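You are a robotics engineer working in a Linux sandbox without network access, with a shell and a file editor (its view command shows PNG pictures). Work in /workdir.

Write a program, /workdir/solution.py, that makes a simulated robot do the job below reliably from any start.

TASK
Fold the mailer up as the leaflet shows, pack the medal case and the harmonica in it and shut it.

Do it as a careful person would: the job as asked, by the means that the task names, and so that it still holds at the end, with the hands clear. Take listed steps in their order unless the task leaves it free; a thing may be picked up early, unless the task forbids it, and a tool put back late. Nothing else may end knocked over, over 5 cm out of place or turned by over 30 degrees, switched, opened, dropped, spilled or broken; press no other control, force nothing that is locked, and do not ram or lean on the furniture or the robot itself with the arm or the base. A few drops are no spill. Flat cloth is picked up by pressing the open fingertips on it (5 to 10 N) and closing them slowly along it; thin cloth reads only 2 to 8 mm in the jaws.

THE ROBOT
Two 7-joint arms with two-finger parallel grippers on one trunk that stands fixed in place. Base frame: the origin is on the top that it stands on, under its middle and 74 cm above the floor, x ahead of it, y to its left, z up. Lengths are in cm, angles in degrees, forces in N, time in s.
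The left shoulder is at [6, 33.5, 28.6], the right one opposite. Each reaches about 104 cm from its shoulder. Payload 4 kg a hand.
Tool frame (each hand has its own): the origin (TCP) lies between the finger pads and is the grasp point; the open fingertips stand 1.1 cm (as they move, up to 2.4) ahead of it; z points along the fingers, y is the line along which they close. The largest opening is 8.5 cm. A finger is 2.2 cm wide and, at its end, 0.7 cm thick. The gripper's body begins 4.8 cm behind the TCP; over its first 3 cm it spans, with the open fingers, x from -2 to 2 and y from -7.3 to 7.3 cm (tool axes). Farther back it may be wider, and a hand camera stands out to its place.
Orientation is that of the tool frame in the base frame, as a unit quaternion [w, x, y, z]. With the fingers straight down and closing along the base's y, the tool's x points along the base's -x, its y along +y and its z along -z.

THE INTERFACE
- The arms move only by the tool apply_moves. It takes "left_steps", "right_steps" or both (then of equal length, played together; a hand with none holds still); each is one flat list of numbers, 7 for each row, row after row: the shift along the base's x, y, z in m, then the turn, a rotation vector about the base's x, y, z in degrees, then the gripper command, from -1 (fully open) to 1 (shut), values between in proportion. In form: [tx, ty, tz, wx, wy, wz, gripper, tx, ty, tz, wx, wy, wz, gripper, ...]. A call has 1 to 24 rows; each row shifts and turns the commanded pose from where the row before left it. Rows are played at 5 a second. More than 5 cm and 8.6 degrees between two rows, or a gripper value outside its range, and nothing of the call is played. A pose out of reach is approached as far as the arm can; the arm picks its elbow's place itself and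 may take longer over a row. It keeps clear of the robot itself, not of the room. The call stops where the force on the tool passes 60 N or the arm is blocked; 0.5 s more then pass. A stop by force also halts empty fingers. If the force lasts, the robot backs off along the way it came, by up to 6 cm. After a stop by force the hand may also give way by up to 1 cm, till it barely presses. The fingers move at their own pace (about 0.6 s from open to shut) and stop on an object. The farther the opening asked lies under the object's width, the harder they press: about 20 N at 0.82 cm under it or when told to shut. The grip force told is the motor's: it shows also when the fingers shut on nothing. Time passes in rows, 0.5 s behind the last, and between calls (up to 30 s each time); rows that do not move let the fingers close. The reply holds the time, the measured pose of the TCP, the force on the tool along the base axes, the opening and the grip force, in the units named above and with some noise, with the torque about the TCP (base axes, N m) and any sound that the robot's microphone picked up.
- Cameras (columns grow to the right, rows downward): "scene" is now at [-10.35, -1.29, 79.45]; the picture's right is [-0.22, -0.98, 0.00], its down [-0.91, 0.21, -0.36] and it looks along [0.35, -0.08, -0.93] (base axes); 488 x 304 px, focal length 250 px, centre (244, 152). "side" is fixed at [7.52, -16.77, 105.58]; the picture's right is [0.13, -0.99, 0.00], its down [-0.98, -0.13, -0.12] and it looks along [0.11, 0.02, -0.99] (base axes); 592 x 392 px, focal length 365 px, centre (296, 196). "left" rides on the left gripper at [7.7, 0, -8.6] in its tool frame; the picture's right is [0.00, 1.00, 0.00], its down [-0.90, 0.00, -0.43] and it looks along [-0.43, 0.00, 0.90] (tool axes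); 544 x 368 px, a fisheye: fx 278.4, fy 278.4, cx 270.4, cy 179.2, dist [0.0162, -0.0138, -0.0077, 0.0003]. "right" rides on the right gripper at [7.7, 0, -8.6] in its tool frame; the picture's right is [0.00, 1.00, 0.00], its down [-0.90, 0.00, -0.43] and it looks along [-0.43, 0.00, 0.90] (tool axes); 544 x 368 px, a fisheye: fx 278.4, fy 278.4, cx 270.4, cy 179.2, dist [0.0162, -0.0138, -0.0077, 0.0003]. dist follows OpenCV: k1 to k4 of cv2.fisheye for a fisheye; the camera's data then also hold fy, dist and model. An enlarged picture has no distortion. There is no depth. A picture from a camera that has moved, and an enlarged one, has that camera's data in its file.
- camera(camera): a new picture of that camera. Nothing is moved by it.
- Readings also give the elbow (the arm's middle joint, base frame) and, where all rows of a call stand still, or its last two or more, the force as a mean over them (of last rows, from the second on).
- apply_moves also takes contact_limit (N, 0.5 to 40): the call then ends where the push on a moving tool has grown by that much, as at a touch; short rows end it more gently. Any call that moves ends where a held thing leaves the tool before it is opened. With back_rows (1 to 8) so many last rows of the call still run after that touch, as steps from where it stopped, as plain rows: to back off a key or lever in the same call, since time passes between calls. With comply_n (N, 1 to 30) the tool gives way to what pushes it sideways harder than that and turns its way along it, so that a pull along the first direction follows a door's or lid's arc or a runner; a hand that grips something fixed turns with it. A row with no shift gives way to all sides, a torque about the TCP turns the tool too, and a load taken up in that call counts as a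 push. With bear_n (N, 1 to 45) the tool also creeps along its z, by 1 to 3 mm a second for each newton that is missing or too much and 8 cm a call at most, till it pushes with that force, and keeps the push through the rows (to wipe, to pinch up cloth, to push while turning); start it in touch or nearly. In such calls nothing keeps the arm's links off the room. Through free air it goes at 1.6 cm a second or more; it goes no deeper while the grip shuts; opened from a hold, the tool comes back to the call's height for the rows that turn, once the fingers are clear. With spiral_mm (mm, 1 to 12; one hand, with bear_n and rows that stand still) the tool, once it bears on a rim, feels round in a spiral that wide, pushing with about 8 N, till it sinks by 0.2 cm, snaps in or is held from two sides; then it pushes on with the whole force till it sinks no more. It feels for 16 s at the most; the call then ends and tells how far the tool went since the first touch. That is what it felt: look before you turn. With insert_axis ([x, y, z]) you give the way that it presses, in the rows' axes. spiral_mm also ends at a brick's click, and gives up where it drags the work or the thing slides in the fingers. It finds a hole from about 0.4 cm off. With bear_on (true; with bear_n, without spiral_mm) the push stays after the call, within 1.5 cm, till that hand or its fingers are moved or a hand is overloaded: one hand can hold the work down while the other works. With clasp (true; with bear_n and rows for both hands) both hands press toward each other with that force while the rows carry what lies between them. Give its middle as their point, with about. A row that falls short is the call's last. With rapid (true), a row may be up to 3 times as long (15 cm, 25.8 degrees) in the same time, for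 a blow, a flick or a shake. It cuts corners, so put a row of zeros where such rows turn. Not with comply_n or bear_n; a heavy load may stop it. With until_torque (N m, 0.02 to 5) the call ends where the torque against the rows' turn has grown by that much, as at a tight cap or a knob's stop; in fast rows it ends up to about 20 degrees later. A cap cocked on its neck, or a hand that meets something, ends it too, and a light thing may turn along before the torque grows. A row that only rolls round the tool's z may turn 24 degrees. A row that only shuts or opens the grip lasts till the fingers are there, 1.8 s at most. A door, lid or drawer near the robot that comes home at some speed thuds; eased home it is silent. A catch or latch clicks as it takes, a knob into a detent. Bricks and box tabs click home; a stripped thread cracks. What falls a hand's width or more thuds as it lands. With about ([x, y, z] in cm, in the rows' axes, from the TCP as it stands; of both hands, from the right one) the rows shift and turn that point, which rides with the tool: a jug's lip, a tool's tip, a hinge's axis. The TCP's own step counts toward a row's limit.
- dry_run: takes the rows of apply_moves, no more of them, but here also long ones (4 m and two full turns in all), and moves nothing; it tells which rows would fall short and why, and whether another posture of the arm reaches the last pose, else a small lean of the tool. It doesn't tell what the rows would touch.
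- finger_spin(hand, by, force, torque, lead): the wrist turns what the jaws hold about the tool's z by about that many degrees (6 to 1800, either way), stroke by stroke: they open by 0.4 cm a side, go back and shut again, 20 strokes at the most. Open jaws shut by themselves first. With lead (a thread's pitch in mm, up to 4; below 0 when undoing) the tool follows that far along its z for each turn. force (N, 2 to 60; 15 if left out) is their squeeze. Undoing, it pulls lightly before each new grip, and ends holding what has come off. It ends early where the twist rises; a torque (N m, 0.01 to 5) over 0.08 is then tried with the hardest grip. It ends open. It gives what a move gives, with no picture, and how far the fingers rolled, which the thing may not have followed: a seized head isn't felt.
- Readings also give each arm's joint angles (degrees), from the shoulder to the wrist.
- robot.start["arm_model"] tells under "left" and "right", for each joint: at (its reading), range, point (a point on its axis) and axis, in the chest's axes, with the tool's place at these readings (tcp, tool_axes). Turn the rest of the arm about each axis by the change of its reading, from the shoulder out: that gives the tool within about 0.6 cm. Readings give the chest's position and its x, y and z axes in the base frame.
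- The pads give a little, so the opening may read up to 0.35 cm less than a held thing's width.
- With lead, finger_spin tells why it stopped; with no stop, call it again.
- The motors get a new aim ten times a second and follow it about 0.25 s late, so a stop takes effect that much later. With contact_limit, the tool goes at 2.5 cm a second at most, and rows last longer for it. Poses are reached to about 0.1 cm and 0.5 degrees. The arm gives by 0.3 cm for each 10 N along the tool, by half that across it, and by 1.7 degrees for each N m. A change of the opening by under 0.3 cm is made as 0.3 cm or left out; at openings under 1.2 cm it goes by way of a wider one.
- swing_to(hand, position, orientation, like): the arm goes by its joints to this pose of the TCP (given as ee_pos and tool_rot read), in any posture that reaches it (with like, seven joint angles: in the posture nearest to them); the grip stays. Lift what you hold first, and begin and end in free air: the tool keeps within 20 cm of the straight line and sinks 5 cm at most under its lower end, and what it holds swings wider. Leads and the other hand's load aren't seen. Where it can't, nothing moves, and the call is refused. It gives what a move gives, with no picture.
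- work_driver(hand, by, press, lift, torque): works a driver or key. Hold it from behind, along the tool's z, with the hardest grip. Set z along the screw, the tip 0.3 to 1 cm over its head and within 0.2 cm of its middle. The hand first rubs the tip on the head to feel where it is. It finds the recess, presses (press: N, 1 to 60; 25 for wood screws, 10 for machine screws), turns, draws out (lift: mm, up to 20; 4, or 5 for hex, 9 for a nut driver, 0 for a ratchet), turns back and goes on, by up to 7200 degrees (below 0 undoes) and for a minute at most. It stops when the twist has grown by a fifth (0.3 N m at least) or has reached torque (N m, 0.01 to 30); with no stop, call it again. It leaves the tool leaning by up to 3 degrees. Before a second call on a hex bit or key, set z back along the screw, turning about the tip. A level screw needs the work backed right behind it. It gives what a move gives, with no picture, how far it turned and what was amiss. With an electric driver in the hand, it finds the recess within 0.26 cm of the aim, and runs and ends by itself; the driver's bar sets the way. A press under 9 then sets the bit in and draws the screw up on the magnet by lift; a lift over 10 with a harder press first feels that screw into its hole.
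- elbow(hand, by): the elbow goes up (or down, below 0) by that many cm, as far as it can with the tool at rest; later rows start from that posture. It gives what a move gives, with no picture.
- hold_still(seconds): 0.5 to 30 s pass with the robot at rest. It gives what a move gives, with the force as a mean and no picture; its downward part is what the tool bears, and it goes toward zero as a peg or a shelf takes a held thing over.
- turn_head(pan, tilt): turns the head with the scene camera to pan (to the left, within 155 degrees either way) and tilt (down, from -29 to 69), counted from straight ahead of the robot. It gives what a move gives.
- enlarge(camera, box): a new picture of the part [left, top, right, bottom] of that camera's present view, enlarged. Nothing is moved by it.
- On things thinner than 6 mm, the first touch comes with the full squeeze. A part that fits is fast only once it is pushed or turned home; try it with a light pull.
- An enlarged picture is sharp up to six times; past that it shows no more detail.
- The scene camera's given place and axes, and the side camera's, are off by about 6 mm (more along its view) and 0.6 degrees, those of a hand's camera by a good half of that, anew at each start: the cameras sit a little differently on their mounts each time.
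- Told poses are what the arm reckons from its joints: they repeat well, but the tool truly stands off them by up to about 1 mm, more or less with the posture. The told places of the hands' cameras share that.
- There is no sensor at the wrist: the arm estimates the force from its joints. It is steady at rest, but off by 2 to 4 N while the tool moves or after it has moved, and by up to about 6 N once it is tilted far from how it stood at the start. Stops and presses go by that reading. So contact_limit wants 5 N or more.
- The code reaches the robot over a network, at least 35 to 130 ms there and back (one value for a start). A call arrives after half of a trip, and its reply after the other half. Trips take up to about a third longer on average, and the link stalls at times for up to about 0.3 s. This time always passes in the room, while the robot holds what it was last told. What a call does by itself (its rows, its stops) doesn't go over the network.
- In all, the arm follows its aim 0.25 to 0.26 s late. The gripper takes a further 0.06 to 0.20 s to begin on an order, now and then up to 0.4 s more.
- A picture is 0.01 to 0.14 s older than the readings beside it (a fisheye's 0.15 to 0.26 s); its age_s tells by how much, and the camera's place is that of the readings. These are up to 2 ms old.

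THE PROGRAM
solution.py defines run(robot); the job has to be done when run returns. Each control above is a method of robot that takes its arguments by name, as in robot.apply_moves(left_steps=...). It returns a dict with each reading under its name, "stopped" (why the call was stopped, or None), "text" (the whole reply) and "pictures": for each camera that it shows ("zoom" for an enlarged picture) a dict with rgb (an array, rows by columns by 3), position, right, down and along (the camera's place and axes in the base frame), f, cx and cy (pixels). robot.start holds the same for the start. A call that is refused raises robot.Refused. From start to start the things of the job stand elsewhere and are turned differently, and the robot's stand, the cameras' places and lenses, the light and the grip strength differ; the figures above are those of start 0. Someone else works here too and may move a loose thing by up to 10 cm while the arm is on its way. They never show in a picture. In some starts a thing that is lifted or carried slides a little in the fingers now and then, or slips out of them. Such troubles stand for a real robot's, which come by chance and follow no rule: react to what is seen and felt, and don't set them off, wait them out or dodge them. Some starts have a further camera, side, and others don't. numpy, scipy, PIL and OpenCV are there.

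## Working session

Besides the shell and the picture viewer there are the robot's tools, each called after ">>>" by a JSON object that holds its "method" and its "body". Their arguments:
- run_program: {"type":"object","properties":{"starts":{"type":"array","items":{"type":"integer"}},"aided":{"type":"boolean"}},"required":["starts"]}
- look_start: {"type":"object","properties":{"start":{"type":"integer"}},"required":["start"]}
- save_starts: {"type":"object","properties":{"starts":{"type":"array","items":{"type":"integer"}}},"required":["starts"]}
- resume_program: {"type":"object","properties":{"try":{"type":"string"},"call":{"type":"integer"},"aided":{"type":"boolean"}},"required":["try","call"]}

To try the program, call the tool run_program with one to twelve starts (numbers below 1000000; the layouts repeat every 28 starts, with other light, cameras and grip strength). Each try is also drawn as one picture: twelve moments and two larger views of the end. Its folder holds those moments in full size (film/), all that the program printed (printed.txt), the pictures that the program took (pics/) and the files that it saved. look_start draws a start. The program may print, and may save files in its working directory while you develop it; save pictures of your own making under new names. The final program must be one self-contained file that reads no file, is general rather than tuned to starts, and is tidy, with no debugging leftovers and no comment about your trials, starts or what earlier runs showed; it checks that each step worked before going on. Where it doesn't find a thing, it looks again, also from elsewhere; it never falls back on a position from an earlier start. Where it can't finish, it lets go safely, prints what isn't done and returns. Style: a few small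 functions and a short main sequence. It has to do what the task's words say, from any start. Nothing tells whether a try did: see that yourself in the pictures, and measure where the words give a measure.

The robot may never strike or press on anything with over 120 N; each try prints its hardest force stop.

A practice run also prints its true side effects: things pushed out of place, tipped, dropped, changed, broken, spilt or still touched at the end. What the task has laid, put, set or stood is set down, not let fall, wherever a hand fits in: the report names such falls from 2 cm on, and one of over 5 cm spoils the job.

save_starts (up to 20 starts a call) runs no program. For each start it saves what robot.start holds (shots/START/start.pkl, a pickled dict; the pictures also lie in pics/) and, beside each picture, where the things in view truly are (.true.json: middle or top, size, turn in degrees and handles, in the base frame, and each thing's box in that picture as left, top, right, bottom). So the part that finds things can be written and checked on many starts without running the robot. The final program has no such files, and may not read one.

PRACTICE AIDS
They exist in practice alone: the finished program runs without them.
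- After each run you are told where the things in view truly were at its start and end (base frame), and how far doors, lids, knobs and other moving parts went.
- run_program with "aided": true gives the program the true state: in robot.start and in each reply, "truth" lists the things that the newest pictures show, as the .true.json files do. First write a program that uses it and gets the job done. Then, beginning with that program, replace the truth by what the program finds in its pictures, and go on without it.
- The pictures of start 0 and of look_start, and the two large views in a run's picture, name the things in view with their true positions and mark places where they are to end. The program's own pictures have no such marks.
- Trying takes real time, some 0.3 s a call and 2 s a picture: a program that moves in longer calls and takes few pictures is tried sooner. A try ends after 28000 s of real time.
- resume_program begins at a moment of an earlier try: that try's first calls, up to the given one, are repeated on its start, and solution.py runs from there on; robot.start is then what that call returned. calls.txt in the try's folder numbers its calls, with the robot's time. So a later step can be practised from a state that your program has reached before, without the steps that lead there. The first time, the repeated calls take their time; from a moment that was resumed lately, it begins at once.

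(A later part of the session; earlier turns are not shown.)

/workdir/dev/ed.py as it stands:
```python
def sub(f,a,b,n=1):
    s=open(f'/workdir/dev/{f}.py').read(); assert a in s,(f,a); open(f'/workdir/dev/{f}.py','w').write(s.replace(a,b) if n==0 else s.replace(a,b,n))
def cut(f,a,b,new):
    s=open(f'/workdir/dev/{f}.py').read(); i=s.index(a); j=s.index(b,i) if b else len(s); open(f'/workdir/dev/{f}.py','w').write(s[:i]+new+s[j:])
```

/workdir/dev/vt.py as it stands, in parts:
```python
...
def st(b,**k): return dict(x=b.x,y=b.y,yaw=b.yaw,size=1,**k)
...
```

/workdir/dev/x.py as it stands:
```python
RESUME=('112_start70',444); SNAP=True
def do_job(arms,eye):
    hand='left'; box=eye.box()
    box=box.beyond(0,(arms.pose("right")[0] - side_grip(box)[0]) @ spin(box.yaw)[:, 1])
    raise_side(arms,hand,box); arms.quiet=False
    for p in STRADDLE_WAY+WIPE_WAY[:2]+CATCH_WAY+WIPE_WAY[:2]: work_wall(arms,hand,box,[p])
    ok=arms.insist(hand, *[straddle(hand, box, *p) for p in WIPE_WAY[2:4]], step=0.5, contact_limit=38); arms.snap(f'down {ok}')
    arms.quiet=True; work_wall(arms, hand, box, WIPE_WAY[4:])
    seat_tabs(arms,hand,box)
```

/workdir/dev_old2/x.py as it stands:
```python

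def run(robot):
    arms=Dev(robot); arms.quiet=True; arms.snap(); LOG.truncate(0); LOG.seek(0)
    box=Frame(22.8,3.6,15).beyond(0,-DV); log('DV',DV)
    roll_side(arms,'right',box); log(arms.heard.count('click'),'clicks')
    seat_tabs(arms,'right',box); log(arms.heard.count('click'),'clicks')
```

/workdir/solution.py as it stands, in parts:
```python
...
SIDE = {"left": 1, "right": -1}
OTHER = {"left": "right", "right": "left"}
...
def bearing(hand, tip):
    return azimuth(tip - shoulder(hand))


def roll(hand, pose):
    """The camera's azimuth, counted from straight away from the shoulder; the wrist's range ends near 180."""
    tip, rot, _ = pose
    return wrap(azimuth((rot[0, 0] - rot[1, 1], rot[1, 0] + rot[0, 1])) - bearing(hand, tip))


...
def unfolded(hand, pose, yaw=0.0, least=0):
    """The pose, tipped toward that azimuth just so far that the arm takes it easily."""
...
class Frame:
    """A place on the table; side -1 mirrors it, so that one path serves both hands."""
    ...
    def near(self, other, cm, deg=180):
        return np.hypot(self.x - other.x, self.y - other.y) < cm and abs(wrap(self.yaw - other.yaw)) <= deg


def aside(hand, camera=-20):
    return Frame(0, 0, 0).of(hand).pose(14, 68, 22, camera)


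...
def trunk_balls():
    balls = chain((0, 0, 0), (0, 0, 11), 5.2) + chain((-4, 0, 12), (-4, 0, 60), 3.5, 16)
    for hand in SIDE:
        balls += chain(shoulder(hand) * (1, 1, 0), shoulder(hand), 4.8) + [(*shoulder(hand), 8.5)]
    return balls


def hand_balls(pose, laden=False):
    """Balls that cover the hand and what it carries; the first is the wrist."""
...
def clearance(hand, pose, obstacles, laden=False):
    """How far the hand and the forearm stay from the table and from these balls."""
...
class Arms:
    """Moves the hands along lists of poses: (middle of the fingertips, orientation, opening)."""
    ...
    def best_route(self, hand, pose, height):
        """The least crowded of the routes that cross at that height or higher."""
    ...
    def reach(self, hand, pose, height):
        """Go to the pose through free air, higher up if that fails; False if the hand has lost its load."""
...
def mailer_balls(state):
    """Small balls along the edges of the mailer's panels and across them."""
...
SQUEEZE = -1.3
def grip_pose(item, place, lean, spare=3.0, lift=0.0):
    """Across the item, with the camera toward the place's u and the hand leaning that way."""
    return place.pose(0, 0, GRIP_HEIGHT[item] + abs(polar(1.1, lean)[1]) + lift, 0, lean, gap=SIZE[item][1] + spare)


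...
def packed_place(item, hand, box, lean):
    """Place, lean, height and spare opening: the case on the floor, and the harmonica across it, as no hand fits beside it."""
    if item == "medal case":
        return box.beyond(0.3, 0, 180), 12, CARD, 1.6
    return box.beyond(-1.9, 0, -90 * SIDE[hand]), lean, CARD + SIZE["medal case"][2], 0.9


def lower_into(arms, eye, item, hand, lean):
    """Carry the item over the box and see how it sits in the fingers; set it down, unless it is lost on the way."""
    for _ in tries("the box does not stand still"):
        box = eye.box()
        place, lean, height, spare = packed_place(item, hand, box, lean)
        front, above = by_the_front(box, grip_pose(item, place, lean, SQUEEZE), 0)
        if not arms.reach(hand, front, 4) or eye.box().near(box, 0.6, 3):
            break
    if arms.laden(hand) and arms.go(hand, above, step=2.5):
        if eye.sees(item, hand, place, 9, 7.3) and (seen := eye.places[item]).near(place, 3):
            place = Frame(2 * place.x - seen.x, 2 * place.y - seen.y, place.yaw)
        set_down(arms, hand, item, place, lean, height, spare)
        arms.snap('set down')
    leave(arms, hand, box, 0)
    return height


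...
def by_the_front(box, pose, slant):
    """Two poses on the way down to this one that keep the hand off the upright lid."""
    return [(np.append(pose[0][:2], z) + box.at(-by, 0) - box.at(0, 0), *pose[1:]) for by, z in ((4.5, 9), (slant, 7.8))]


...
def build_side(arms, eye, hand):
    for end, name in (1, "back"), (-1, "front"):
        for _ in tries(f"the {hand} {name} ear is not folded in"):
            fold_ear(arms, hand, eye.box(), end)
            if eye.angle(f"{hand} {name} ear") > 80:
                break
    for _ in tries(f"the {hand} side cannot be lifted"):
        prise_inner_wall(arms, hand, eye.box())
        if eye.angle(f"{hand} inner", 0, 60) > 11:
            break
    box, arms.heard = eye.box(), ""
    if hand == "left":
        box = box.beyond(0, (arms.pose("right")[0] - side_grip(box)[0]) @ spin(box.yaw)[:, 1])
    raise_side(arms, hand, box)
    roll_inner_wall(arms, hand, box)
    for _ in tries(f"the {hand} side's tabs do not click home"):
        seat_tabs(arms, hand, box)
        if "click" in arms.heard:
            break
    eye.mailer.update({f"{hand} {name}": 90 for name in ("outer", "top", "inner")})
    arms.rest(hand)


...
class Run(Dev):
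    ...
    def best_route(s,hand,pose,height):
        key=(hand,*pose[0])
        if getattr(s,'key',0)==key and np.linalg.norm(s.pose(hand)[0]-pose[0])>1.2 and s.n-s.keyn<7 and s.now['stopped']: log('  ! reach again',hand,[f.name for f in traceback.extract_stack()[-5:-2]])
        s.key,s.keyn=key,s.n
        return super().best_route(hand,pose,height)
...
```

```bash
cd /workdir && cat > /tmp/ed1.py <<'E'
exec(open('/workdir/dev/ed.py').read())
sub('items','''        if not arms.reach(hand, front, 4) or eye.box().near(box, 0.6, 3):
''','''        beside = front[0] + (2, 20 * SIDE[hand], -4), *front[1:]
        carried = arms.reach(hand, unfolded(hand, beside, bearing(hand, beside[0])), 4) and arms.reach(hand, front, 10.6)
        if not carried or eye.box().near(box, 0.6, 3):
''')
sub('main','if "click" in arms.heard:','if arms.heard.count("click") > 1:')
E
python /tmp/ed1.py; : > dev/x.py; dev/mk model see eye items steps lid main r x; python -c "
import ast;ast.parse(open('solution.py').read())"; python -m pyflakes solution.py 2>/dev/null | head; grep -c click runs/112_start59/log.txt; python - <<'E'
exec(open('/workdir/dev/vt.py').read())
for f in ('steps','lid','main'): exec(open(f'/workdir/dev/{f}.py').read())
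box=Frame(21.5,0,0); m=st(box,front=90,back=90,lid=5,tuck=10,**{f'{s} {n}':90 for s in SIDE for n in('outer','top','inner','front ear','back ear')})
for hand,item,lean,p in (('right','medal case',(12,0),Frame(24,-44,0)),('left','medal case',(12,0),Frame(24,44,60)),('right','harmonica',(16,0),Frame(12,-52,-30)),('left','harmonica',(-8,0),Frame(28,42,156)),('left','harmonica',(-12,0),Frame(18,51,95)),('right','harmonica',(28,0),Frame(12,-52,-30))):
    arms=Arms.__new__(Arms); o=OTHER[hand]
    ob=np.array(trunk_balls()+list(hand_balls(aside(o)))+mailer_balls(m)); arms.obstacles=lambda h:ob; arms.laden=lambda h:True; arms.room=31
    cur=grip_pose(item,p,lean,SQUEEZE,3); place,ln,_,_=packed_place(item,hand,box,lean); front,above=by_the_front(box,grip_pose(item,place,ln,SQUEEZE),0)
    beside=front[0]+(2,20*SIDE[hand],-4),*front[1:]; beside=unfolded(hand,beside,bearing(hand,beside[0]))
    for goal,h in ((beside,4),(front,10.6)):
        arms.pose=lambda h:cur; legs=arms.best_route(hand,goal,h); ps=[p for l in legs for p in l]
        print(hand,item,lean,'zmax %.1f clear %.1f roll %.0f tip %.0f'%(max(p[0][2] for p in ps),min(clearance(hand,p,ob,True) for p in ps),max(abs(roll(hand,p)) for p in ps),max(np.degrees(np.arccos(-p[1][2,2])) for p in ps)),end=' | '); cur=goal
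    print()
E
```

```text
2
right medal case (12, 0) zmax 5.0 clear 2.8 roll 133 tip 18 | right medal case (12, 0) zmax 10.6 clear 1.2 roll 133 tip 14 | 
left medal case (12, 0) zmax 5.0 clear 2.3 roll 133 tip 18 | left medal case (12, 0) zmax 10.6 clear 1.2 roll 133 tip 14 | 
right harmonica (16, 0) zmax 5.4 clear 1.3 roll 42 tip 20 | right harmonica (16, 0) zmax 10.6 clear -0.0 roll 39 tip 17 | 
left harmonica (-8, 0) zmax 10.3 clear 2.8 roll 135 tip 15 | left harmonica (-8, 0) zmax 10.7 clear 0.5 roll 40 tip 15 | 
left harmonica (-12, 0) zmax 10.3 clear 3.1 roll 41 tip 16 | left harmonica (-12, 0) zmax 10.6 clear 0.2 roll 41 tip 16 | 
right harmonica (28, 0) zmax 10.4 clear 2.5 roll 42 tip 28 | right harmonica (28, 0) zmax 16.9 clear -0.6 roll 39 tip 28 | 
```

>>> {"method": "run_program", "body": {"starts": [85,86,88,89,90,91,92,94,95,81,76,101], "aided": true}}

```text
start 85: the program ran to its end; ended at 1144 s after 475 calls; force stops 0; side effects: none; picture: runs/117_start85/film.png
truly, at the start (base frame, cm): mailer middle [18.9, 13.7, 0.2], turned 81.0 degrees; medal case middle [16.7, -23.7, 1.0], turned 47.0 degrees; mailer inside top [18.6, 13.8, 0.3], turned 81.0 degrees; harmonica middle [21.8, 47.4, 1.0], turned 9.0 degrees; mailer front wall middle [27.6, 12.3, 0.2], turned to 0.0 degrees (shut 90.0, open 0.0); mailer left front ear middle [25.7, 1.0, 0.2], turned to -0.0 degrees (shut 90.0, open 0.0); mailer right front ear middle [29.3, 23.7, 0.2], turned to -0.0 degrees (shut 90.0, open 0.0); mailer left outer wall middle [17.0, 1.4, 0.2], turned to -0.0 degrees (shut 90.0, open 0.0); mailer left wall top middle [16.4, -2.1, 0.2], turned to 0.0 degrees (shut 90.0, open 0.0); mailer right inner wall middle [22.0, 32.9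, 0.2], turned to 0.0 degrees (shut 90.0, open 0.0); mailer left inner wall middle [15.9, -5.5, 0.2], turned to 0.0 degrees (shut 90.0, open 0.0); mailer right wall top middle [21.5, 29.5, 0.2], turned to 0.0 degrees (shut 90.0, open 0.0); mailer right outer wall middle [20.9, 26.1, 0.2], turned to -0.0 degrees (shut 90.0, open 0.0); mailer back wall middle [10.2, 15.1, 0.2], turned to -0.0 degrees (shut 90.0, open 0.0); mailer left back ear middle [8.6, 3.7, 0.2], turned to 0.0 degrees (shut 90.0, open 0.0)
truly, at the end (base frame, cm): mailer middle [21.7, -0.1, 0.2], turned -91.0 degrees; medal case middle [22.1, -0.1, 1.3], turned 180.0 degrees; mailer inside top [22.1, -0.1, 0.3], turned -91.0 degrees; harmonica middle [19.6, 0.1, 3.2], turned -90.0 degrees; fan vane middle [-1.5, -68.7, 3.0], turned -90.0 degrees; fan vane middle [-1.5, -56.3, 3.0], turned 90.0 degrees; fan vane middle [-8.5, -68.7, 3.0], turned -90.0 degrees; vane holder middle [-8.5, -62.5, 1.3], turned 90.0 degrees; fan vane middle [-8.5, -56.3, 3.0], turned 90.0 degrees; fan vane middle [-15.5, -68.7, 3.0], turned -90.0 degrees; pyramid base middle [-6.0, -90.0, 1.1], turned 90.0 degrees; fan vane middle [-15.5, -56.3, 3.0], turned 90.0 degrees
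truly, parts that move: mailer front wall turns from 90 (shut) to 0 (open) degrees: 0 at the start, 0 to 144.8 on the way, 89.4 at the end; mailer left front ear turns from 90 (shut) to 0 (open) degrees: -0 at the start, -18.9 to 166.4 on the way, 89.5 at the end; mailer right front ear turns from 90 (shut) to 0 (open) degrees: -0 at the start, -18.9 to 158.8 on the way, 89.5 at the end; mailer left outer wall turns from 90 (shut) to 0 (open) degrees: -0 at the start, -0.1 to 90.5 on the way, 89.6 at the end; mailer left wall top turns from 90 (shut) to 0 (open) degrees: 0 at the start, -2.3 to 98 on the way, 83.6 at the end; mailer right inner wall turns from 90 (shut) to 0 (open) degrees: 0 at the start, -0.1 to 109.4 on the way, 91.8 at the end; mailer left inner wall turns from 90 (shut) to 0 (open) degrees: 0 at the start, -0.1 to 109.7 on the way, 95.7 at the end; mailer right wall top turns from 90 (shut) to 0 (open) degrees: 0 at the start, -2.4 to 97.6 on the way, 87.6 at the end

start 86: the program ran to its end; ended at 1524 s after 619 calls; force stops 0; side effects: none; picture: runs/117_start86/film.png
truly, at the start (base frame, cm): mailer middle [10.0, -15.2, 0.2], turned -81.0 degrees; medal case middle [23.0, 13.0, 1.0], turned 61.0 degrees; mailer inside top [10.4, -15.1, 0.3], turned -81.0 degrees; harmonica middle [20.7, -46.7, 1.0], turned -51.0 degrees; mailer leaflet middle [47.4, 19.2, 13.3], turned -94.0 degrees; laptop drive middle [71.0, 11.0, 6.0], turned 0.0 degrees; wiping dock middle [71.0, -13.0, 3.1], turned 90.0 degrees; laptop drive middle [71.0, 17.0, 6.0], turned 180.0 degrees; mailer tuck flap middle [35.4, -11.2, 0.2], turned to -0.0 degrees (shut 90.0, open 0.0); memory stick middle [80.0, 9.5, 4.6], turned 180.0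 degrees; stick holder middle [74.0, 16.0, 1.5], turned 90.0 degrees; memory stick middle [80.0, 14.0, 4.6], turned 0.0 degrees; dock leaflet middle [51.9, -35.0, 13.3], turned 90.0 degrees; memory stick middle [80.0, 18.5, 4.6], turned 0.0 degrees; mailer left lid wing middle [25.6, -2.1, 0.2], turned to 0.0 degrees (shut 90.0, open 0.0); mailer lid middle [27.2, -12.5, 0.2], turned to -0.0 degrees (shut 90.0, open 0.0)
truly, at the end (base frame, cm): mailer middle [22.0, -0.1, 0.2], turned -89.0 degrees; medal case middle [22.4, -0.2, 1.3], turned -179.0 degrees; mailer inside top [22.4, -0.1, 0.3], turned -89.0 degrees; harmonica middle [20.2, 0.2, 3.2], turned 92.0 degrees; fan vane middle [31.5, 68.7, 3.0], turned 90.0 degrees; fan vane middle [31.5, 56.3, 3.0], turned -90.0 degrees; fan vane middle [38.5, 68.7, 3.0], turned 90.0 degrees; vane holder middle [38.5, 62.5, 1.3], turned -90.0 degrees; fan vane middle [38.5, 56.3, 3.0], turned -90.0 degrees; fan vane middle [45.5, 68.7, 3.0], turned 90.0 degrees; pyramid base middle [36.0, 90.0, 1.1], turned -90.0 degrees; fan vane middle [45.5, 56.3, 3.0], turned -90.0 degrees
truly, parts that move: mailer tuck flap turns from 90 (shut) to 0 (open) degrees: -0 at the start, -0 to 106.8 on the way, 88.1 at the end; mailer left lid wing turns from 90 (shut) to 0 (open) degrees: 0 at the start, -14 to 172 on the way, 103.3 at the end; mailer lid turns from 90 (shut) to 0 (open) degrees: -0 at the start, -5.9 to 91.5 on the way, 91.5 at the end; mailer right inner wall turns from 90 (shut) to 0 (open) degrees: 0 at the start, 0 to 109.6 on the way, 95.8 at the end; mailer right wall top turns from 90 (shut) to 0 (open) degrees: 0 at the start, -2.3 to 97.7 on the way, 83.5 at the end; mailer left inner wall turns from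 90 (shut) to 0 (open) degrees: 0 at the start, 0 to 109.7 on the way, 98 at the end; mailer left wall top turns from 90 (shut) to 0 (open) degrees: 0 at the start, -2 to 97.5 on the way, 81.3 at the end; mailer left back ear turns from 90 (shut) to 0 (open) degrees: 0 at the start, -25.2 to 166 on the way, 89.5 at the end

start 88: the program ran to its end; ended at 1215 s after 488 calls; force stops 0; side effects: none; picture: runs/117_start88/film.png
truly, at the start (base frame, cm): mailer middle [20.7, 21.8, 0.2], turned 75.0 degrees; medal case middle [20.5, -15.5, 1.0], turned 160.0 degrees; mailer inside top [20.3, 21.9, 0.3], turned 75.0 degrees; harmonica middle [25.4, 52.5, 1.0], turned -23.0 degrees; mailer left front ear middle [26.2, 8.5, 0.2], turned to -0.0 degrees (shut 90.0, open 0.0); mailer front wall middle [29.1, 19.6, 0.2], turned to 0.0 degrees (shut 90.0, open 0.0); mailer left outer wall middle [17.5, 9.7, 0.2], turned to -0.0 degrees (shut 90.0, open 0.0); mailer left wall top middle [16.6, 6.3, 0.2], turned to 0.0 degrees (shut 90.0, open 0.0); mailer left inner wall middle [15.8, 3.0, 0.2], turned to 0.0 degrees (shut 90.0, open 0.0); mailer right inner wall middle [25.5, 40.5, 0.2], turned to 0.0 degrees (shut 90.0, open 0.0); mailer right front ear middle [31.9, 30.7, 0.2], turned to -0.0 degrees (shut 90.0, open 0.0); mailer right wall top middle [24.7, 37.2, 0.2], turned to 0.0 degrees (shut 90.0, open 0.0); mailer right outer wall middle [23.8, 33.9, 0.2], turned to -0.0 degrees (shut 90.0, open 0.0); mailer left back ear middle [9.4, 12.8, 0.2], turned to 0.0 degrees (shut 90.0, open 0.0); mailer back wall middle [12.1, 24.0, 0.2], turned to -0.0 degrees (shut 90.0, open 0.0)
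truly, at the end (base frame, cm): mailer middle [21.5, -0.2, 0.2], turned -91.0 degrees; medal case middle [21.8, -1.0, 1.3], turned 180.0 degrees; mailer inside top [21.9, -0.2, 0.3], turned -91.0 degrees; harmonica middle [19.7, -0.3, 3.2], turned 89.0 degrees; fan vane middle [-1.5, -58.7, 3.0], turned -90.0 degrees; fan vane middle [-8.5, -58.7, 3.0], turned -90.0 degrees; pyramid base middle [-6.0, -80.0, 1.1], turned 90.0 degrees; fan vane middle [-1.5, -46.3, 3.0], turned 90.0 degrees; vane holder middle [-8.5, -52.5, 1.3], turned 90.0 degrees; fan vane middle [-15.5, -58.7, 3.0], turned -90.0 degrees; fan vane middle [-8.5, -46.3, 3.0], turned 90.0 degrees; fan vane middle [-15.5, -46.3, 3.0], turned 90.0 degrees
truly, parts that move: mailer left front ear turns from 90 (shut) to 0 (open) degrees: -0 at the start, -20.2 to 165.4 on the way, 89.5 at the end; mailer front wall turns from 90 (shut) to 0 (open) degrees: 0 at the start, 0 to 145.3 on the way, 89.4 at the end; mailer left outer wall turns from 90 (shut) to 0 (open) degrees: -0 at the start, -0.2 to 90.5 on the way, 89.6 at the end; mailer left wall top turns from 90 (shut) to 0 (open) degrees: 0 at the start, -2.5 to 98.2 on the way, 84.1 at the end; mailer left inner wall turns from 90 (shut) to 0 (open) degrees: 0 at the start, -0.1 to 103.5 on the way, 95.2 at the end; mailer right inner wall turns from 90 (shut) to 0 (open) degrees: 0 at the start, -0.1 to 104.4 on the way, 86.2 at the end; mailer right front ear turns from 90 (shut) to 0 (open) degrees: -0 at the start, -20.2 to 155.7 on the way, 89.5 at the end; mailer right wall top turns from 90 (shut) to 0 (open) degrees: 0 at the start, -2.2 to 97.9 on the way, 93.1 at the end

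start 89: the program ran to its end; ended at 1127 s after 473 calls; force stops 0; side effects: none; picture: runs/117_start89/film.png
truly, at the start (base frame, cm): mailer middle [20.1, 17.4, 0.2], turned 117.0 degrees; medal case middle [21.8, -9.5, 1.0], turned 7.0 degrees; mailer inside top [19.8, 17.2, 0.3], turned 117.0 degrees; harmonica middle [20.6, 52.8, 1.0], turned -167.0 degrees; mailer left inner wall middle [28.8, 0.0, 0.2], turned to 0.0 degrees (shut 90.0, open 0.0); mailer left wall top middle [27.3, 3.1, 0.2], turned to 0.0 degrees (shut 90.0, open 0.0); mailer left front ear middle [33.0, 11.0, 0.2], turned to -0.0 degrees (shut 90.0, open 0.0); mailer left outer wall middle [25.7, 6.2, 0.2], turned to -0.0 degrees (shut 90.0, open 0.0); mailer left back ear middle [17.5, 3.2, 0.2], turned to 0.0 degrees (shut 90.0, open 0.0); mailer front wall middle [28.0, 21.3, 0.2], turned to 0.0 degrees (shut 90.0, open 0.0); mailer left lid wing middle [9.2, 0.1, 0.2], turned to 0.0 degrees (shut 90.0, open 0.0); mailer back wall middle [12.2, 13.4, 0.2], turned to -0.0 degrees (shut 90.0, open 0.0); mailer right front ear middle [22.7, 31.5, 0.2], turned to -0.0 degrees (shut 90.0, open 0.0)
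truly, at the end (base frame, cm): mailer middle [21.8, 0.0, 0.2], turned -91.0 degrees; medal case middle [21.9, 0.4, 1.3], turned -180.0 degrees; mailer inside top [22.2, 0.0, 0.3], turned -91.0 degrees; harmonica middle [19.8, -0.1, 3.2], turned 90.0 degrees; fan vane middle [-1.5, -58.7, 3.0], turned -90.0 degrees; fan vane middle [-8.5, -58.7, 3.0], turned -90.0 degrees; pyramid base middle [-6.0, -80.0, 1.1], turned 90.0 degrees; fan vane middle [-1.5, -46.3, 3.0], turned 90.0 degrees; vane holder middle [-8.5, -52.5, 1.3], turned 90.0 degrees; fan vane middle [-15.5, -58.7, 3.0], turned -90.0 degrees; fan vane middle [-8.5, -46.3, 3.0], turned 90.0 degrees; fan vane middle [-15.5, -46.3, 3.0], turned 90.0 degrees
truly, parts that move: mailer left inner wall turns from 90 (shut) to 0 (open) degrees: 0 at the start, -0.1 to 107.7 on the way, 96.7 at the end; mailer left wall top turns from 90 (shut) to 0 (open) degrees: 0 at the start, -2.1 to 97.8 on the way, 82.6 at the end; mailer left front ear turns from 90 (shut) to 0 (open) degrees: -0 at the start, -18.1 to 164.9 on the way, 89.5 at the end; mailer left outer wall turns from 90 (shut) to 0 (open) degrees: -0 at the start, -0.1 to 90.5 on the way, 89.6 at the end; mailer left back ear turns from 90 (shut) to 0 (open) degrees: 0 at the start, -23.1 to 165.7 on the way, 89.5 at the end; mailer front wall turns from 90 (shut) to 0 (open) degrees: 0 at the start, 0 to 144.5 on the way, 89.4 at the end; mailer left lid wing turns from 90 (shut) to 0 (open) degrees: 0 at the start, -1.7 to 172 on the way, 103.3 at the end; mailer back wall turns from 90 (shut) to 0 (open) degrees: -0 at the start, -0 to 146.1 on the way, 90.9 at the end

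start 90: the program ran to its end; ended at 1195 s after 483 calls; force stops 0; side effects: none; picture: runs/117_start90/film.png
truly, at the start (base frame, cm): mailer middle [22.7, 19.9, 0.2], turned 55.0 degrees; medal case middle [7.3, -11.1, 1.0], turned -136.0 degrees; mailer inside top [22.3, 20.1, 0.3], turned 55.0 degrees; harmonica middle [1.6, 55.7, 1.0], turned -98.0 degrees; mailer left front ear middle [23.2, 5.5, 0.2], turned to -0.0 degrees (shut 90.0, open 0.0); mailer front wall middle [29.8, 14.8, 0.2], turned to 0.0 degrees (shut 90.0, open 0.0); mailer right front ear middle [36.4, 24.3, 0.2], turned to -0.0 degrees (shut 90.0, open 0.0); mailer left outer wall middle [15.5, 9.6, 0.2], turned to -0.0 degrees (shut 90.0, open 0.0); mailer left wall top middle [13.5, 6.8, 0.2], turned to 0.0 degrees (shut 90.0, open 0.0); mailer left inner wall middle [11.5, 4.0, 0.2], turned to 0.0 degrees (shut 90.0, open 0.0); mailer right outer wall middle [29.9, 30.1, 0.2], turned to -0.0 degrees (shut 90.0, open 0.0); mailer right inner wall middle [33.8, 35.7, 0.2], turned to 0.0 degrees (shut 90.0, open 0.0); mailer left back ear middle [9.0, 15.4, 0.2], turned to 0.0 degrees (shut 90.0, open 0.0); mailer right wall top middle [31.9, 32.9, 0.2], turned to 0.0 degrees (shut 90.0, open 0.0); mailer back wall middle [15.5, 24.9, 0.2], turned to -0.0 degrees (shut 90.0, open 0.0); mailer right back ear middle [22.2, 34.2, 0.2], turned to 0.0 degrees (shut 90.0, open 0.0)
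truly, at the end (base frame, cm): mailer middle [21.8, -0.1, 0.2], turned -90.0 degrees; medal case middle [21.9, -0.4, 1.3], turned -179.0 degrees; mailer inside top [22.2, -0.1, 0.3], turned -90.0 degrees; harmonica middle [20.2, 0.2, 3.2], turned 91.0 degrees; fan vane middle [-1.5, -58.7, 3.0], turned -90.0 degrees; fan vane middle [-8.5, -58.7, 3.0], turned -90.0 degrees; pyramid base middle [-6.0, -80.0, 1.1], turned 90.0 degrees; fan vane middle [-1.5, -46.3, 3.0], turned 90.0 degrees; vane holder middle [-8.5, -52.5, 1.3], turned 90.0 degrees; fan vane middle [-15.5, -58.7, 3.0], turned -90.0 degrees; fan vane middle [-8.5, -46.3, 3.0], turned 90.0 degrees; fan vane middle [-15.5, -46.3, 3.0], turned 90.0 degrees
truly, parts that move: mailer left front ear turns from 90 (shut) to 0 (open) degrees: -0 at the start, -18.6 to 165.7 on the way, 89.6 at the end; mailer front wall turns from 90 (shut) to 0 (open) degrees: 0 at the start, 0 to 144.7 on the way, 89.4 at the end; mailer right front ear turns from 90 (shut) to 0 (open) degrees: -0 at the start, -18.6 to 156.2 on the way, 89.5 at the end; mailer left outer wall turns from 90 (shut) to 0 (open) degrees: -0 at the start, -0.1 to 90.5 on the way, 89.6 at the end; mailer left wall top turns from 90 (shut) to 0 (open) degrees: 0 at the start, -2.3 to 98.5 on the way, 82.1 at the end; mailer left inner wall turns from 90 (shut) to 0 (open) degrees: 0 at the start, -0.1 to 105.4 on the way, 97.2 at the end; mailer right outer wall turns from 90 (shut) to 0 (open) degrees: -0 at the start, -0.1 to 90.5 on the way, 89.6 at the end; mailer right inner wall turns from 90 (shut) to 0 (open) degrees: 0 at the start, -0.1 to 103.4 on the way, 89.4 at the end

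start 91: the program ran to its end; ended at 1146 s after 499 calls; force stops 0; side effects: none; picture: runs/117_start91/film.png
truly, at the start (base frame, cm): mailer middle [16.1, 9.1, 0.2], turned 120.0 degrees; medal case middle [15.1, -19.7, 1.0], turned -43.0 degrees; mailer inside top [15.8, 8.9, 0.3], turned 120.0 degrees; harmonica middle [22.9, 50.7, 1.0], turned -155.0 degrees; mailer left front ear middle [29.4, 3.4, 0.2], turned to -0.0 degrees (shut 90.0, open 0.0); mailer front wall middle [23.7, 13.4, 0.2], turned to 0.0 degrees (shut 90.0, open 0.0); mailer left outer wall middle [22.3, -1.8, 0.2], turned to -0.0 degrees (shut 90.0, open 0.0); mailer left wall top middle [24.1, -4.8, 0.2], turned to 0.0 degrees (shut 90.0, open 0.0); mailer left inner wall middle [25.8, -7.8, 0.2], turned to 0.0 degrees (shut 90.0, open 0.0); mailer left back ear middle [14.3, -5.2, 0.2], turned to 0.0 degrees (shut 90.0, open 0.0); mailer right front ear middle [17.9, 23.3, 0.2], turned to -0.0 degrees (shut 90.0, open 0.0); mailer back wall middle [8.5, 4.7, 0.2], turned to -0.0 degrees (shut 90.0, open 0.0)
truly, at the end (base frame, cm): mailer middle [21.7, 0.0, 0.2], turned -90.0 degrees; medal case middle [21.9, -0.1, 1.3], turned 0.0 degrees; mailer inside top [22.1, 0.0, 0.3], turned -90.0 degrees; harmonica middle [20.3, -0.1, 3.2], turned 91.0 degrees; fan vane middle [-1.5, -68.7, 3.0], turned -90.0 degrees; fan vane middle [-1.5, -56.3, 3.0], turned 90.0 degrees; fan vane middle [-8.5, -68.7, 3.0], turned -90.0 degrees; vane holder middle [-8.5, -62.5, 1.3], turned 90.0 degrees; fan vane middle [-8.5, -56.3, 3.0], turned 90.0 degrees; fan vane middle [-15.5, -68.7, 3.0], turned -90.0 degrees; pyramid base middle [-6.0, -90.0, 1.1], turned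 90.0 degrees; fan vane middle [-15.5, -56.3, 3.0], turned 90.0 degrees
truly, parts that move: mailer left front ear turns from 90 (shut) to 0 (open) degrees: -0 at the start, -19.7 to 163.3 on the way, 89.5 at the end; mailer front wall turns from 90 (shut) to 0 (open) degrees: 0 at the start, 0 to 145.1 on the way, 89.4 at the end; mailer left outer wall turns from 90 (shut) to 0 (open) degrees: -0 at the start, -0.1 to 90.5 on the way, 89.6 at the end; mailer left wall top turns from 90 (shut) to 0 (open) degrees: 0 at the start, -2.1 to 97.9 on the way, 81 at the end; mailer left inner wall turns from 90 (shut) to 0 (open) degrees: 0 at the start, 0 to 109.3 on the way, 98.2 at the end; mailer left back ear turns from 90 (shut) to 0 (open) degrees: 0 at the start, -23.9 to 168.4 on the way, 89.5 at the end; mailer right front ear turns from 90 (shut) to 0 (open) degrees: -0 at the start, -19.7 to 156.3 on the way, 89.5 at the end; mailer back wall turns from 90 (shut) to 0 (open) degrees: -0 at the start, -0 to 146.4 on the way, 90.9 at the end

start 92: the program ran to its end; ended at 1173 s after 493 calls; force stops 1, the hardest at 60 N; side effects: none; picture: runs/117_start92/film.png
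truly, at the start (base frame, cm): mailer middle [15.8, -5.2, 0.2], turned 56.0 degrees; medal case middle [24.4, -39.1, 1.0], turned -22.0 degrees; mailer inside top [15.5, -5.0, 0.3], turned 56.0 degrees; harmonica middle [20.5, 23.6, 1.0], turned 38.0 degrees; mailer right front ear middle [29.5, -0.6, 0.2], turned to -0.0 degrees (shut 90.0, open 0.0); mailer right wall top middle [24.9, 8.0, 0.2], turned to 0.0 degrees (shut 90.0, open 0.0); mailer right inner wall middle [26.8, 10.8, 0.2], turned to 0.0 degrees (shut 90.0, open 0.0); mailer right outer wall middle [22.9, 5.1, 0.2], turned to -0.0 degrees (shut 90.0, open 0.0); mailer front wall middle [23.0, -10.2, 0.2], turned to 0.0 degrees (shut 90.0, open 0.0); mailer right back ear middle [15.2, 9.2, 0.2], turned to 0.0 degrees (shut 90.0, open 0.0); mailer left front ear middle [16.5, -19.6, 0.2], turned to -0.0 degrees (shut 90.0, open 0.0); mailer back wall middle [8.5, -0.2, 0.2], turned to -0.0 degrees (shut 90.0, open 0.0); mailer left outer wall middle [8.7, -15.5, 0.2], turned to -0.0 degrees (shut 90.0, open 0.0); mailer right lid wing middle [7.3, 13.4, 0.2], turned to 0.0 degrees (shut 90.0, open 0.0); mailer left wall top middle [6.8, -18.4, 0.2], turned to 0.0 degrees (shut 90.0, open 0.0); mailer lid middle [1.4, 4.7, 0.2], turned to -0.0 degrees (shut 90.0, open 0.0)
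truly, at the end (base frame, cm): mailer middle [21.8, 0.0, 0.2], turned -90.0 degrees; medal case middle [22.0, 0.0, 1.3], turned -179.0 degrees; mailer inside top [22.2, 0.0, 0.3], turned -90.0 degrees; harmonica middle [19.6, -0.1, 3.2], turned 91.0 degrees; fan vane middle [-1.5, -76.3, 3.0], turned 90.0 degrees; fan vane middle [-8.5, -76.3, 3.0], turned 90.0 degrees; fan vane middle [-1.5, -88.7, 3.0], turned -90.0 degrees; vane holder middle [-8.5, -82.5, 1.3], turned 90.0 degrees; fan vane middle [-8.5, -88.7, 3.0], turned -90.0 degrees; fan vane middle [-15.5, -76.3, 3.0], turned 90.0 degrees; fan vane middle [-15.5, -88.7, 3.0], turned -90.0 degrees
truly, parts that move: mailer right front ear turns from 90 (shut) to 0 (open) degrees: -0 at the start, -17.1 to 156.8 on the way, 89.5 at the end; mailer right wall top turns from 90 (shut) to 0 (open) degrees: 0 at the start, -2.3 to 96.5 on the way, 88.8 at the end; mailer right inner wall turns from 90 (shut) to 0 (open) degrees: 0 at the start, 0 to 109.7 on the way, 90.6 at the end; mailer right outer wall turns from 90 (shut) to 0 (open) degrees: -0 at the start, -0.1 to 90.5 on the way, 89.6 at the end; mailer front wall turns from 90 (shut) to 0 (open) degrees: 0 at the start, 0 to 144.1 on the way, 89.4 at the end; mailer right back ear turns from 90 (shut) to 0 (open) degrees: 0 at the start, -24.1 to 158.2 on the way, 89.5 at the end; mailer left front ear turns from 90 (shut) to 0 (open) degrees: -0 at the start, -17.1 to 164.3 on the way, 89.6 at the end; mailer back wall turns from 90 (shut) to 0 (open) degrees: -0 at the start, -0 to 146.4 on the way, 90.9 at the end

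start 94: the program ran to its end; ended at 1216 s after 512 calls; force stops 0; side effects: none; picture: runs/117_start94/film.png
truly, at the start (base frame, cm): mailer middle [16.3, 2.0, 0.2], turned 103.0 degrees; medal case middle [19.6, -37.5, 1.0], turned -43.0 degrees; mailer inside top [15.9, 1.9, 0.3], turned 103.0 degrees; harmonica middle [1.7, 24.1, 1.0], turned 167.0 degrees; mailer front wall middle [24.8, 4.0, 0.2], turned to 0.0 degrees (shut 90.0, open 0.0); mailer right front ear middle [22.1, 15.2, 0.2], turned to -0.0 degrees (shut 90.0, open 0.0); mailer left front ear middle [27.4, -7.2, 0.2], turned to -0.0 degrees (shut 90.0, open 0.0); mailer right outer wall middle [13.4, 14.2, 0.2], turned to -0.0 degrees (shut 90.0, open 0.0); mailer left inner wall middle [20.7, -16.9, 0.2], turned to 0.0 degrees (shut 90.0, open 0.0); mailer right wall top middle [12.6, 17.6, 0.2], turned to 0.0 degrees (shut 90.0, open 0.0); mailer right inner wall middle [11.8, 20.9, 0.2], turned to 0.0 degrees (shut 90.0, open 0.0); mailer left wall top middle [19.9, -13.6, 0.2], turned to 0.0 degrees (shut 90.0, open 0.0)
truly, at the end (base frame, cm): mailer middle [21.5, 0.0, 0.2], turned -90.0 degrees; medal case middle [21.6, 0.1, 1.3], turned 180.0 degrees; mailer inside top [21.9, 0.0, 0.3], turned -90.0 degrees; harmonica middle [19.0, -0.8, 3.2], turned -85.0 degrees; fan vane middle [-6.5, -71.3, 3.0], turned 90.0 degrees; fan vane middle [-6.5, -83.7, 3.0], turned -90.0 degrees; fan vane middle [-13.5, -71.3, 3.0], turned 90.0 degrees; vane holder middle [-13.5, -77.5, 1.3], turned 90.0 degrees; fan vane middle [-20.5, -71.3, 3.0], turned 90.0 degrees
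truly, parts that move: mailer front wall turns from 90 (shut) to 0 (open) degrees: 0 at the start, 0 to 143.9 on the way, 89.4 at the end; mailer right front ear turns from 90 (shut) to 0 (open) degrees: -0 at the start, -16.5 to 156.7 on the way, 89.5 at the end; mailer left front ear turns from 90 (shut) to 0 (open) degrees: -0 at the start, -16.5 to 164.1 on the way, 89.5 at the end; mailer right outer wall turns from 90 (shut) to 0 (open) degrees: -0 at the start, -0.2 to 90.5 on the way, 89.6 at the end; mailer left inner wall turns from 90 (shut) to 0 (open) degrees: 0 at the start, -0.1 to 109.4 on the way, 95.9 at the end; mailer right wall top turns from 90 (shut) to 0 (open) degrees: 0 at the start, -2.1 to 97.4 on the way, 89.4 at the end; mailer right inner wall turns from 90 (shut) to 0 (open) degrees: 0 at the start, 0 to 109.1 on the way, 89.9 at the end; mailer left wall top turns from 90 (shut) to 0 (open) degrees: 0 at the start, -2.3 to 97.9 on the way, 83.4 at the end

start 95: the program ran to its end; ended at 1629 s after 672 calls; force stops 1, the hardest at 60 N; side effects: none; picture: runs/117_start95/film.png
truly, at the start (base frame, cm): mailer middle [13.1, -11.4, 0.2], turned -83.0 degrees; medal case middle [10.9, 16.7, 1.0], turned -35.0 degrees; mailer inside top [13.5, -11.4, 0.3], turned -83.0 degrees; harmonica middle [4.9, -48.4, 1.0], turned 44.0 degrees; mailer leaflet middle [47.2, 14.9, 13.3], turned -75.0 degrees; mailer tuck flap middle [38.6, -8.2, 0.2], turned to -0.0 degrees (shut 90.0, open 0.0); mailer left lid wing middle [29.1, 1.2, 0.2], turned to 0.0 degrees (shut 90.0, open 0.0); mailer lid middle [30.4, -9.2, 0.2], turned to -0.0 degrees (shut 90.0, open 0.0); mailer left back ear middle [20.2, 1.1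, 0.2], turned to 0.0 degrees (shut 90.0, open 0.0); mailer back wall middle [21.8, -10.3, 0.2], turned to -0.0 degrees (shut 90.0, open 0.0); mailer right lid wing middle [31.7, -19.7, 0.2], turned to 0.0 degrees (shut 90.0, open 0.0); mailer right back ear middle [23.1, -21.7, 0.2], turned to 0.0 degrees (shut 90.0, open 0.0); mailer left outer wall middle [11.5, 1.0, 0.2], turned to -0.0 degrees (shut 90.0, open 0.0); mailer left wall top middle [11.1, 4.4, 0.2], turned to 0.0 degrees (shut 90.0, open 0.0); mailer left inner wall middle [10.6, 7.8, 0.2], turned to 0.0 degrees (shut 90.0, open 0.0); laptop drive middle [71.0, 11.0, 6.0], turned 0.0 degrees
truly, at the end (base frame, cm): mailer middle [21.7, 0.1, 0.2], turned -89.0 degrees; medal case middle [22.2, 0.4, 1.3], turned -178.0 degrees; mailer inside top [22.1, 0.1, 0.3], turned -89.0 degrees; harmonica middle [20.4, -0.2, 3.2], turned -88.0 degrees; mailer left lid wing middle [21.2, 7.8, 7.8], turned to 103.3 degrees (shut 90.0, open 0.0); mailer left wall top middle [21.5, 9.1, 6.5], turned to 81.6 degrees (shut 90.0, open 0.0); mailer leaflet middle [47.2, 14.9, 13.3], turned -75.0 degrees; mailer left outer wall middle [21.5, 9.5, 3.3], turned to 89.6 degrees (shut 90.0, open 0.0); mailer left back ear middle [24.6, 9.2, 3.1], turned to 89.5 degrees (shut 90.0, open 0.0); mailer left inner wall middle [21.5, 8.8, 3.5], turned to 97.7 degrees (shut 90.0, open 0.0); fan vane middle [31.5, 56.3, 3.0], turned -90.0 degrees; mailer tuck flap middle [15.5, 0.0, 12.3], turned to 43.8 degrees (shut 90.0, open 0.0); mailer lid middle [22.7, 0.1, 9.6], turned to 53.7 degrees (shut 90.0, open 0.0); fan vane middle [38.5, 56.3, 3.0], turned -90.0 degrees; mailer back wall middle [27.3, 0.2, 3.3], turned to 91.2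 degrees (shut 90.0, open 0.0); fan vane middle [45.5, 56.3, 3.0], turned -90.0 degrees
truly, parts that move: mailer tuck flap turns from 90 (shut) to 0 (open) degrees: -0 at the start, -0 to 104.6 on the way, 43.8 at the end; mailer left lid wing turns from 90 (shut) to 0 (open) degrees: 0 at the start, -15.6 to 172 on the way, 103.3 at the end; mailer lid turns from 90 (shut) to 0 (open) degrees: -0 at the start, -6 to 87.3 on the way, 53.7 at the end; mailer left back ear turns from 90 (shut) to 0 (open) degrees: 0 at the start, -23.8 to 165.7 on the way, 89.5 at the end; mailer back wall turns from 90 (shut) to 0 (open) degrees: -0 at the start, -0.1 to 146.3 on the way, 91.2 at the end; mailer right lid wing turns from 90 (shut) to 0 (open) degrees: 0 at the start, 0 to 172 on the way, 102.4 at the end; mailer right back ear turns from 90 (shut) to 0 (open) degrees: 0 at the start, -23.8 to 157.8 on the way, 89.5 at the end; mailer left outer wall turns from 90 (shut) to 0 (open) degrees: -0 at the start, -0.1 to 90.4 on the way, 89.6 at the end

start 81: the program ran to its end; ended at 131 s after 72 calls; force stops 0; side effects: none; picture: runs/117_start81/film.png
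truly, at the start (base frame, cm): mailer middle [15.8, 3.4, 0.2], turned 110.0 degrees; medal case middle [23.8, -27.5, 1.0], turned -83.0 degrees; mailer inside top [15.4, 3.2, 0.3], turned 110.0 degrees; harmonica middle [14.6, 33.5, 1.0], turned -76.0 degrees; mailer left front ear middle [27.9, -4.4, 0.2], turned to -0.0 degrees (shut 90.0, open 0.0); mailer left inner wall middle [22.5, -14.8, 0.2], turned to 0.0 degrees (shut 90.0, open 0.0); mailer left wall top middle [21.3, -11.6, 0.2], turned to 0.0 degrees (shut 90.0, open 0.0); mailer front wall middle [24.0, 6.4, 0.2], turned to 0.0 degrees (shut 90.0, open 0.0); mailer left outer wall middle [20.1, -8.4, 0.2], turned to -0.0 degrees (shut 90.0, open 0.0); mailer left back ear middle [11.6, -10.4, 0.2], turned to 0.0 degrees (shut 90.0, open 0.0); mailer right front ear middle [19.9, 17.2, 0.2], turned to -0.0 degrees (shut 90.0, open 0.0)
truly, at the end (base frame, cm): mailer middle [15.8, 3.4, 0.2], turned 110.0 degrees; medal case middle [24.7, -42.0, 1.0], turned -180.0 degrees; mailer inside top [15.4, 3.2, 0.3], turned 110.0 degrees; harmonica middle [14.6, 33.5, 1.0], turned -76.0 degrees; mailer right inner wall middle [9.0, 21.6, 0.2], turned to 0.0 degrees (shut 90.0, open 0.0); mailer right wall top middle [10.2, 18.4, 0.2], turned to 0.0 degrees (shut 90.0, open 0.0); mailer right front ear middle [19.9, 17.2, 0.2], turned to -0.0 degrees (shut 90.0, open 0.0); mailer right outer wall middle [11.4, 15.1, 0.2], turned to -0.0 degrees (shut 90.0, open 0.0); mailer right back ear middle [3.6, 11.1, 0.2], turned to 0.0 degrees (shut 90.0, open 0.0); mailer front wall middle [24.0, 6.4, 0.2], turned to 0.0 degrees (shut 90.0, open 0.0); fan vane middle [-6.5, -71.3, 3.0], turned 90.0 degrees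; fan vane middle [-6.5, -83.7, 3.0], turned -90.0 degrees; mailer right lid wing middle [-4.3, 7.2, 0.2], turned to 0.0 degrees (shut 90.0, open 0.0); mailer back wall middle [7.5, 0.3, 0.2], turned to -0.0 degrees (shut 90.0, open 0.0); fan vane middle [-13.5, -71.3, 3.0], turned 90.0 degrees; vane holder middle [-13.5, -77.5, 1.3], turned 90.0 degrees
truly, parts that move: mailer left front ear turns from 90 (shut) to 0 (open) degrees: -0 at the start, -0 to -0 on the way, -0 at the end; mailer left inner wall turns from 90 (shut) to 0 (open) degrees: 0 at the start, 0 to 0 on the way, 0 at the end; mailer left wall top turns from 90 (shut) to 0 (open) degrees: 0 at the start, 0 to 0 on the way, 0 at the end; mailer front wall turns from 90 (shut) to 0 (open) degrees: 0 at the start, 0 to 0 on the way, 0 at the end; mailer left outer wall turns from 90 (shut) to 0 (open) degrees: -0 at the start, -0 to -0 on the way, -0 at the end; mailer left back ear turns from 90 (shut) to 0 (open) degrees: 0 at the start, 0 to 0 on the way, 0 at the end; mailer right front ear turns from 90 (shut) to 0 (open) degrees: -0 at the start, -0 to -0 on the way, -0 at the end; mailer left lid wing turns from 90 (shut) to 0 (open) degrees: 0 at the start, 0 to 0 on the way, 0 at the end

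start 76: the program ran to its end; ended at 1198 s after 520 calls; force stops 0; side effects: none; picture: runs/117_start76/film.png
truly, at the start (base frame, cm): mailer middle [20.8, 5.3, 0.2], turned 119.0 degrees; medal case middle [5.0, -18.7, 1.0], turned -76.0 degrees; mailer inside top [20.4, 5.1, 0.3], turned 119.0 degrees; harmonica middle [19.0, 31.7, 1.0], turned 33.0 degrees; mailer left front ear middle [33.9, -0.6, 0.2], turned to -0.0 degrees (shut 90.0, open 0.0); mailer left inner wall middle [30.1, -11.7, 0.2], turned to 0.0 degrees (shut 90.0, open 0.0); mailer left wall top middle [28.5, -8.7, 0.2], turned to 0.0 degrees (shut 90.0, open 0.0); mailer left outer wall middle [26.8, -5.7, 0.2], turned to -0.0 degrees (shut 90.0, open 0.0); mailer front wall middle [28.5, 9.5, 0.2], turned to 0.0 degrees (shut 90.0, open 0.0); mailer right front ear middle [22.9, 19.5, 0.2], turned to -0.0 degrees (shut 90.0, open 0.0); mailer left back ear middle [18.7, -9.0, 0.2], turned to 0.0 degrees (shut 90.0, open 0.0)
truly, at the end (base frame, cm): mailer middle [21.7, 0.1, 0.2], turned -91.0 degrees; medal case middle [22.0, 0.0, 1.3], turned 179.0 degrees; mailer inside top [22.1, 0.1, 0.3], turned -91.0 degrees; harmonica middle [20.2, 0.0, 3.2], turned -91.0 degrees; fan vane middle [-1.5, -66.3, 3.0], turned 90.0 degrees; fan vane middle [-1.5, -78.7, 3.0], turned -90.0 degrees; fan vane middle [-8.5, -66.3, 3.0], turned 90.0 degrees; vane holder middle [-8.5, -72.5, 1.3], turned 90.0 degrees; fan vane middle [-15.5, -66.3, 3.0], turned 90.0 degrees; pyramid base middle [-6.0, -100.0, 1.1], turned 90.0 degrees
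truly, parts that move: mailer left front ear turns from 90 (shut) to 0 (open) degrees: -0 at the start, -19.5 to 164.7 on the way, 89.6 at the end; mailer left inner wall turns from 90 (shut) to 0 (open) degrees: 0 at the start, 0 to 109.3 on the way, 94.7 at the end; mailer left wall top turns from 90 (shut) to 0 (open) degrees: 0 at the start, -2.6 to 98.4 on the way, 84.6 at the end; mailer left outer wall turns from 90 (shut) to 0 (open) degrees: -0 at the start, -0.1 to 90.5 on the way, 89.6 at the end; mailer front wall turns from 90 (shut) to 0 (open) degrees: 0 at the start, 0 to 145 on the way, 89.4 at the end; mailer right front ear turns from 90 (shut) to 0 (open) degrees: -0 at the start, -19.5 to 156.5 on the way, 89.5 at the end; mailer left back ear turns from 90 (shut) to 0 (open) degrees: 0 at the start, -23.9 to 166.3 on the way, 89.5 at the end; mailer right inner wall turns from 90 (shut) to 0 (open) degrees: 0 at the start, -0.1 to 109.3 on the way, 92 at the end

start 101: the program ran to its end; ended at 1214 s after 518 calls; force stops 0; side effects: none; picture: runs/117_start101/film.png
truly, at the start (base frame, cm): mailer middle [22.7, 4.8, 0.2], turned 115.0 degrees; medal case middle [7.6, -23.4, 1.0], turned 16.0 degrees; mailer inside top [22.3, 4.6, 0.3], turned 115.0 degrees; harmonica middle [24.6, 41.1, 1.0], turned -83.0 degrees; mailer left front ear middle [35.4, -2.0, 0.2], turned to -0.0 degrees (shut 90.0, open 0.0); mailer left wall top middle [29.5, -9.7, 0.2], turned to 0.0 degrees (shut 90.0, open 0.0); mailer left outer wall middle [28.0, -6.6, 0.2], turned to -0.0 degrees (shut 90.0, open 0.0); mailer left inner wall middle [30.9, -12.8, 0.2], turned to 0.0 degrees (shut 90.0, open 0.0); mailer front wall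 middle [30.7, 8.5, 0.2], turned to 0.0 degrees (shut 90.0, open 0.0); mailer left back ear middle [19.7, -9.3, 0.2], turned to 0.0 degrees (shut 90.0, open 0.0); mailer right front ear middle [25.7, 18.8, 0.2], turned to -0.0 degrees (shut 90.0, open 0.0); mailer back wall middle [14.7, 1.0, 0.2], turned to -0.0 degrees (shut 90.0, open 0.0); mailer left lid wing middle [11.3, -12.1, 0.2], turned to 0.0 degrees (shut 90.0, open 0.0); mailer right outer wall middle [17.4, 16.1, 0.2], turned to -0.0 degrees (shut 90.0, open 0.0); mailer lid middle [6.9, -2.6, 0.2], turned to -0.0 degrees (shut 90.0, open 0.0); mailer right wall top middle [16.0, 19.3, 0.2], turned to 0.0 degrees (shut 90.0, open 0.0)
truly, at the end (base frame, cm): mailer middle [21.7, 0.0, 0.2], turned -90.0 degrees; medal case middle [22.2, 0.3, 1.3], turned -179.0 degrees; mailer inside top [22.1, 0.0, 0.3], turned -90.0 degrees; harmonica middle [20.0, -0.2, 3.2], turned 92.0 degrees; fan vane middle [-1.5, -66.3, 3.0], turned 90.0 degrees; fan vane middle [-1.5, -78.7, 3.0], turned -90.0 degrees; fan vane middle [-8.5, -66.3, 3.0], turned 90.0 degrees; vane holder middle [-8.5, -72.5, 1.3], turned 90.0 degrees; fan vane middle [-8.5, -78.7, 3.0], turned -90.0 degrees; fan vane middle [-15.5, -66.3, 3.0], turned 90.0 degrees; fan vane middle [-15.5, -78.7, 3.0], turned -90.0 degrees; pyramid base middle [-6.0, -100.0, 1.1], turned 90.0 degrees
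truly, parts that move: mailer left front ear turns from 90 (shut) to 0 (open) degrees: -0 at the start, -21.1 to 163 on the way, 89.6 at the end; mailer left wall top turns from 90 (shut) to 0 (open) degrees: 0 at the start, -2.3 to 97.4 on the way, 86.3 at the end; mailer left outer wall turns from 90 (shut) to 0 (open) degrees: -0 at the start, -0.1 to 90.5 on the way, 89.6 at the end; mailer left inner wall turns from 90 (shut) to 0 (open) degrees: 0 at the start, -0.1 to 103.8 on the way, 93.1 at the end; mailer front wall turns from 90 (shut) to 0 (open) degrees: 0 at the start, 0 to 145.7 on the way, 89.4 at the end; mailer left back ear turns from 90 (shut) to 0 (open) degrees: 0 at the start, -25.9 to 166.6 on the way, 89.6 at the end; mailer right front ear turns from 90 (shut) to 0 (open) degrees: -0 at the start, -21.1 to 155.1 on the way, 89.5 at the end; mailer back wall turns from 90 (shut) to 0 (open) degrees: -0 at the start, -0 to 147 on the way, 90.9 at the end
```

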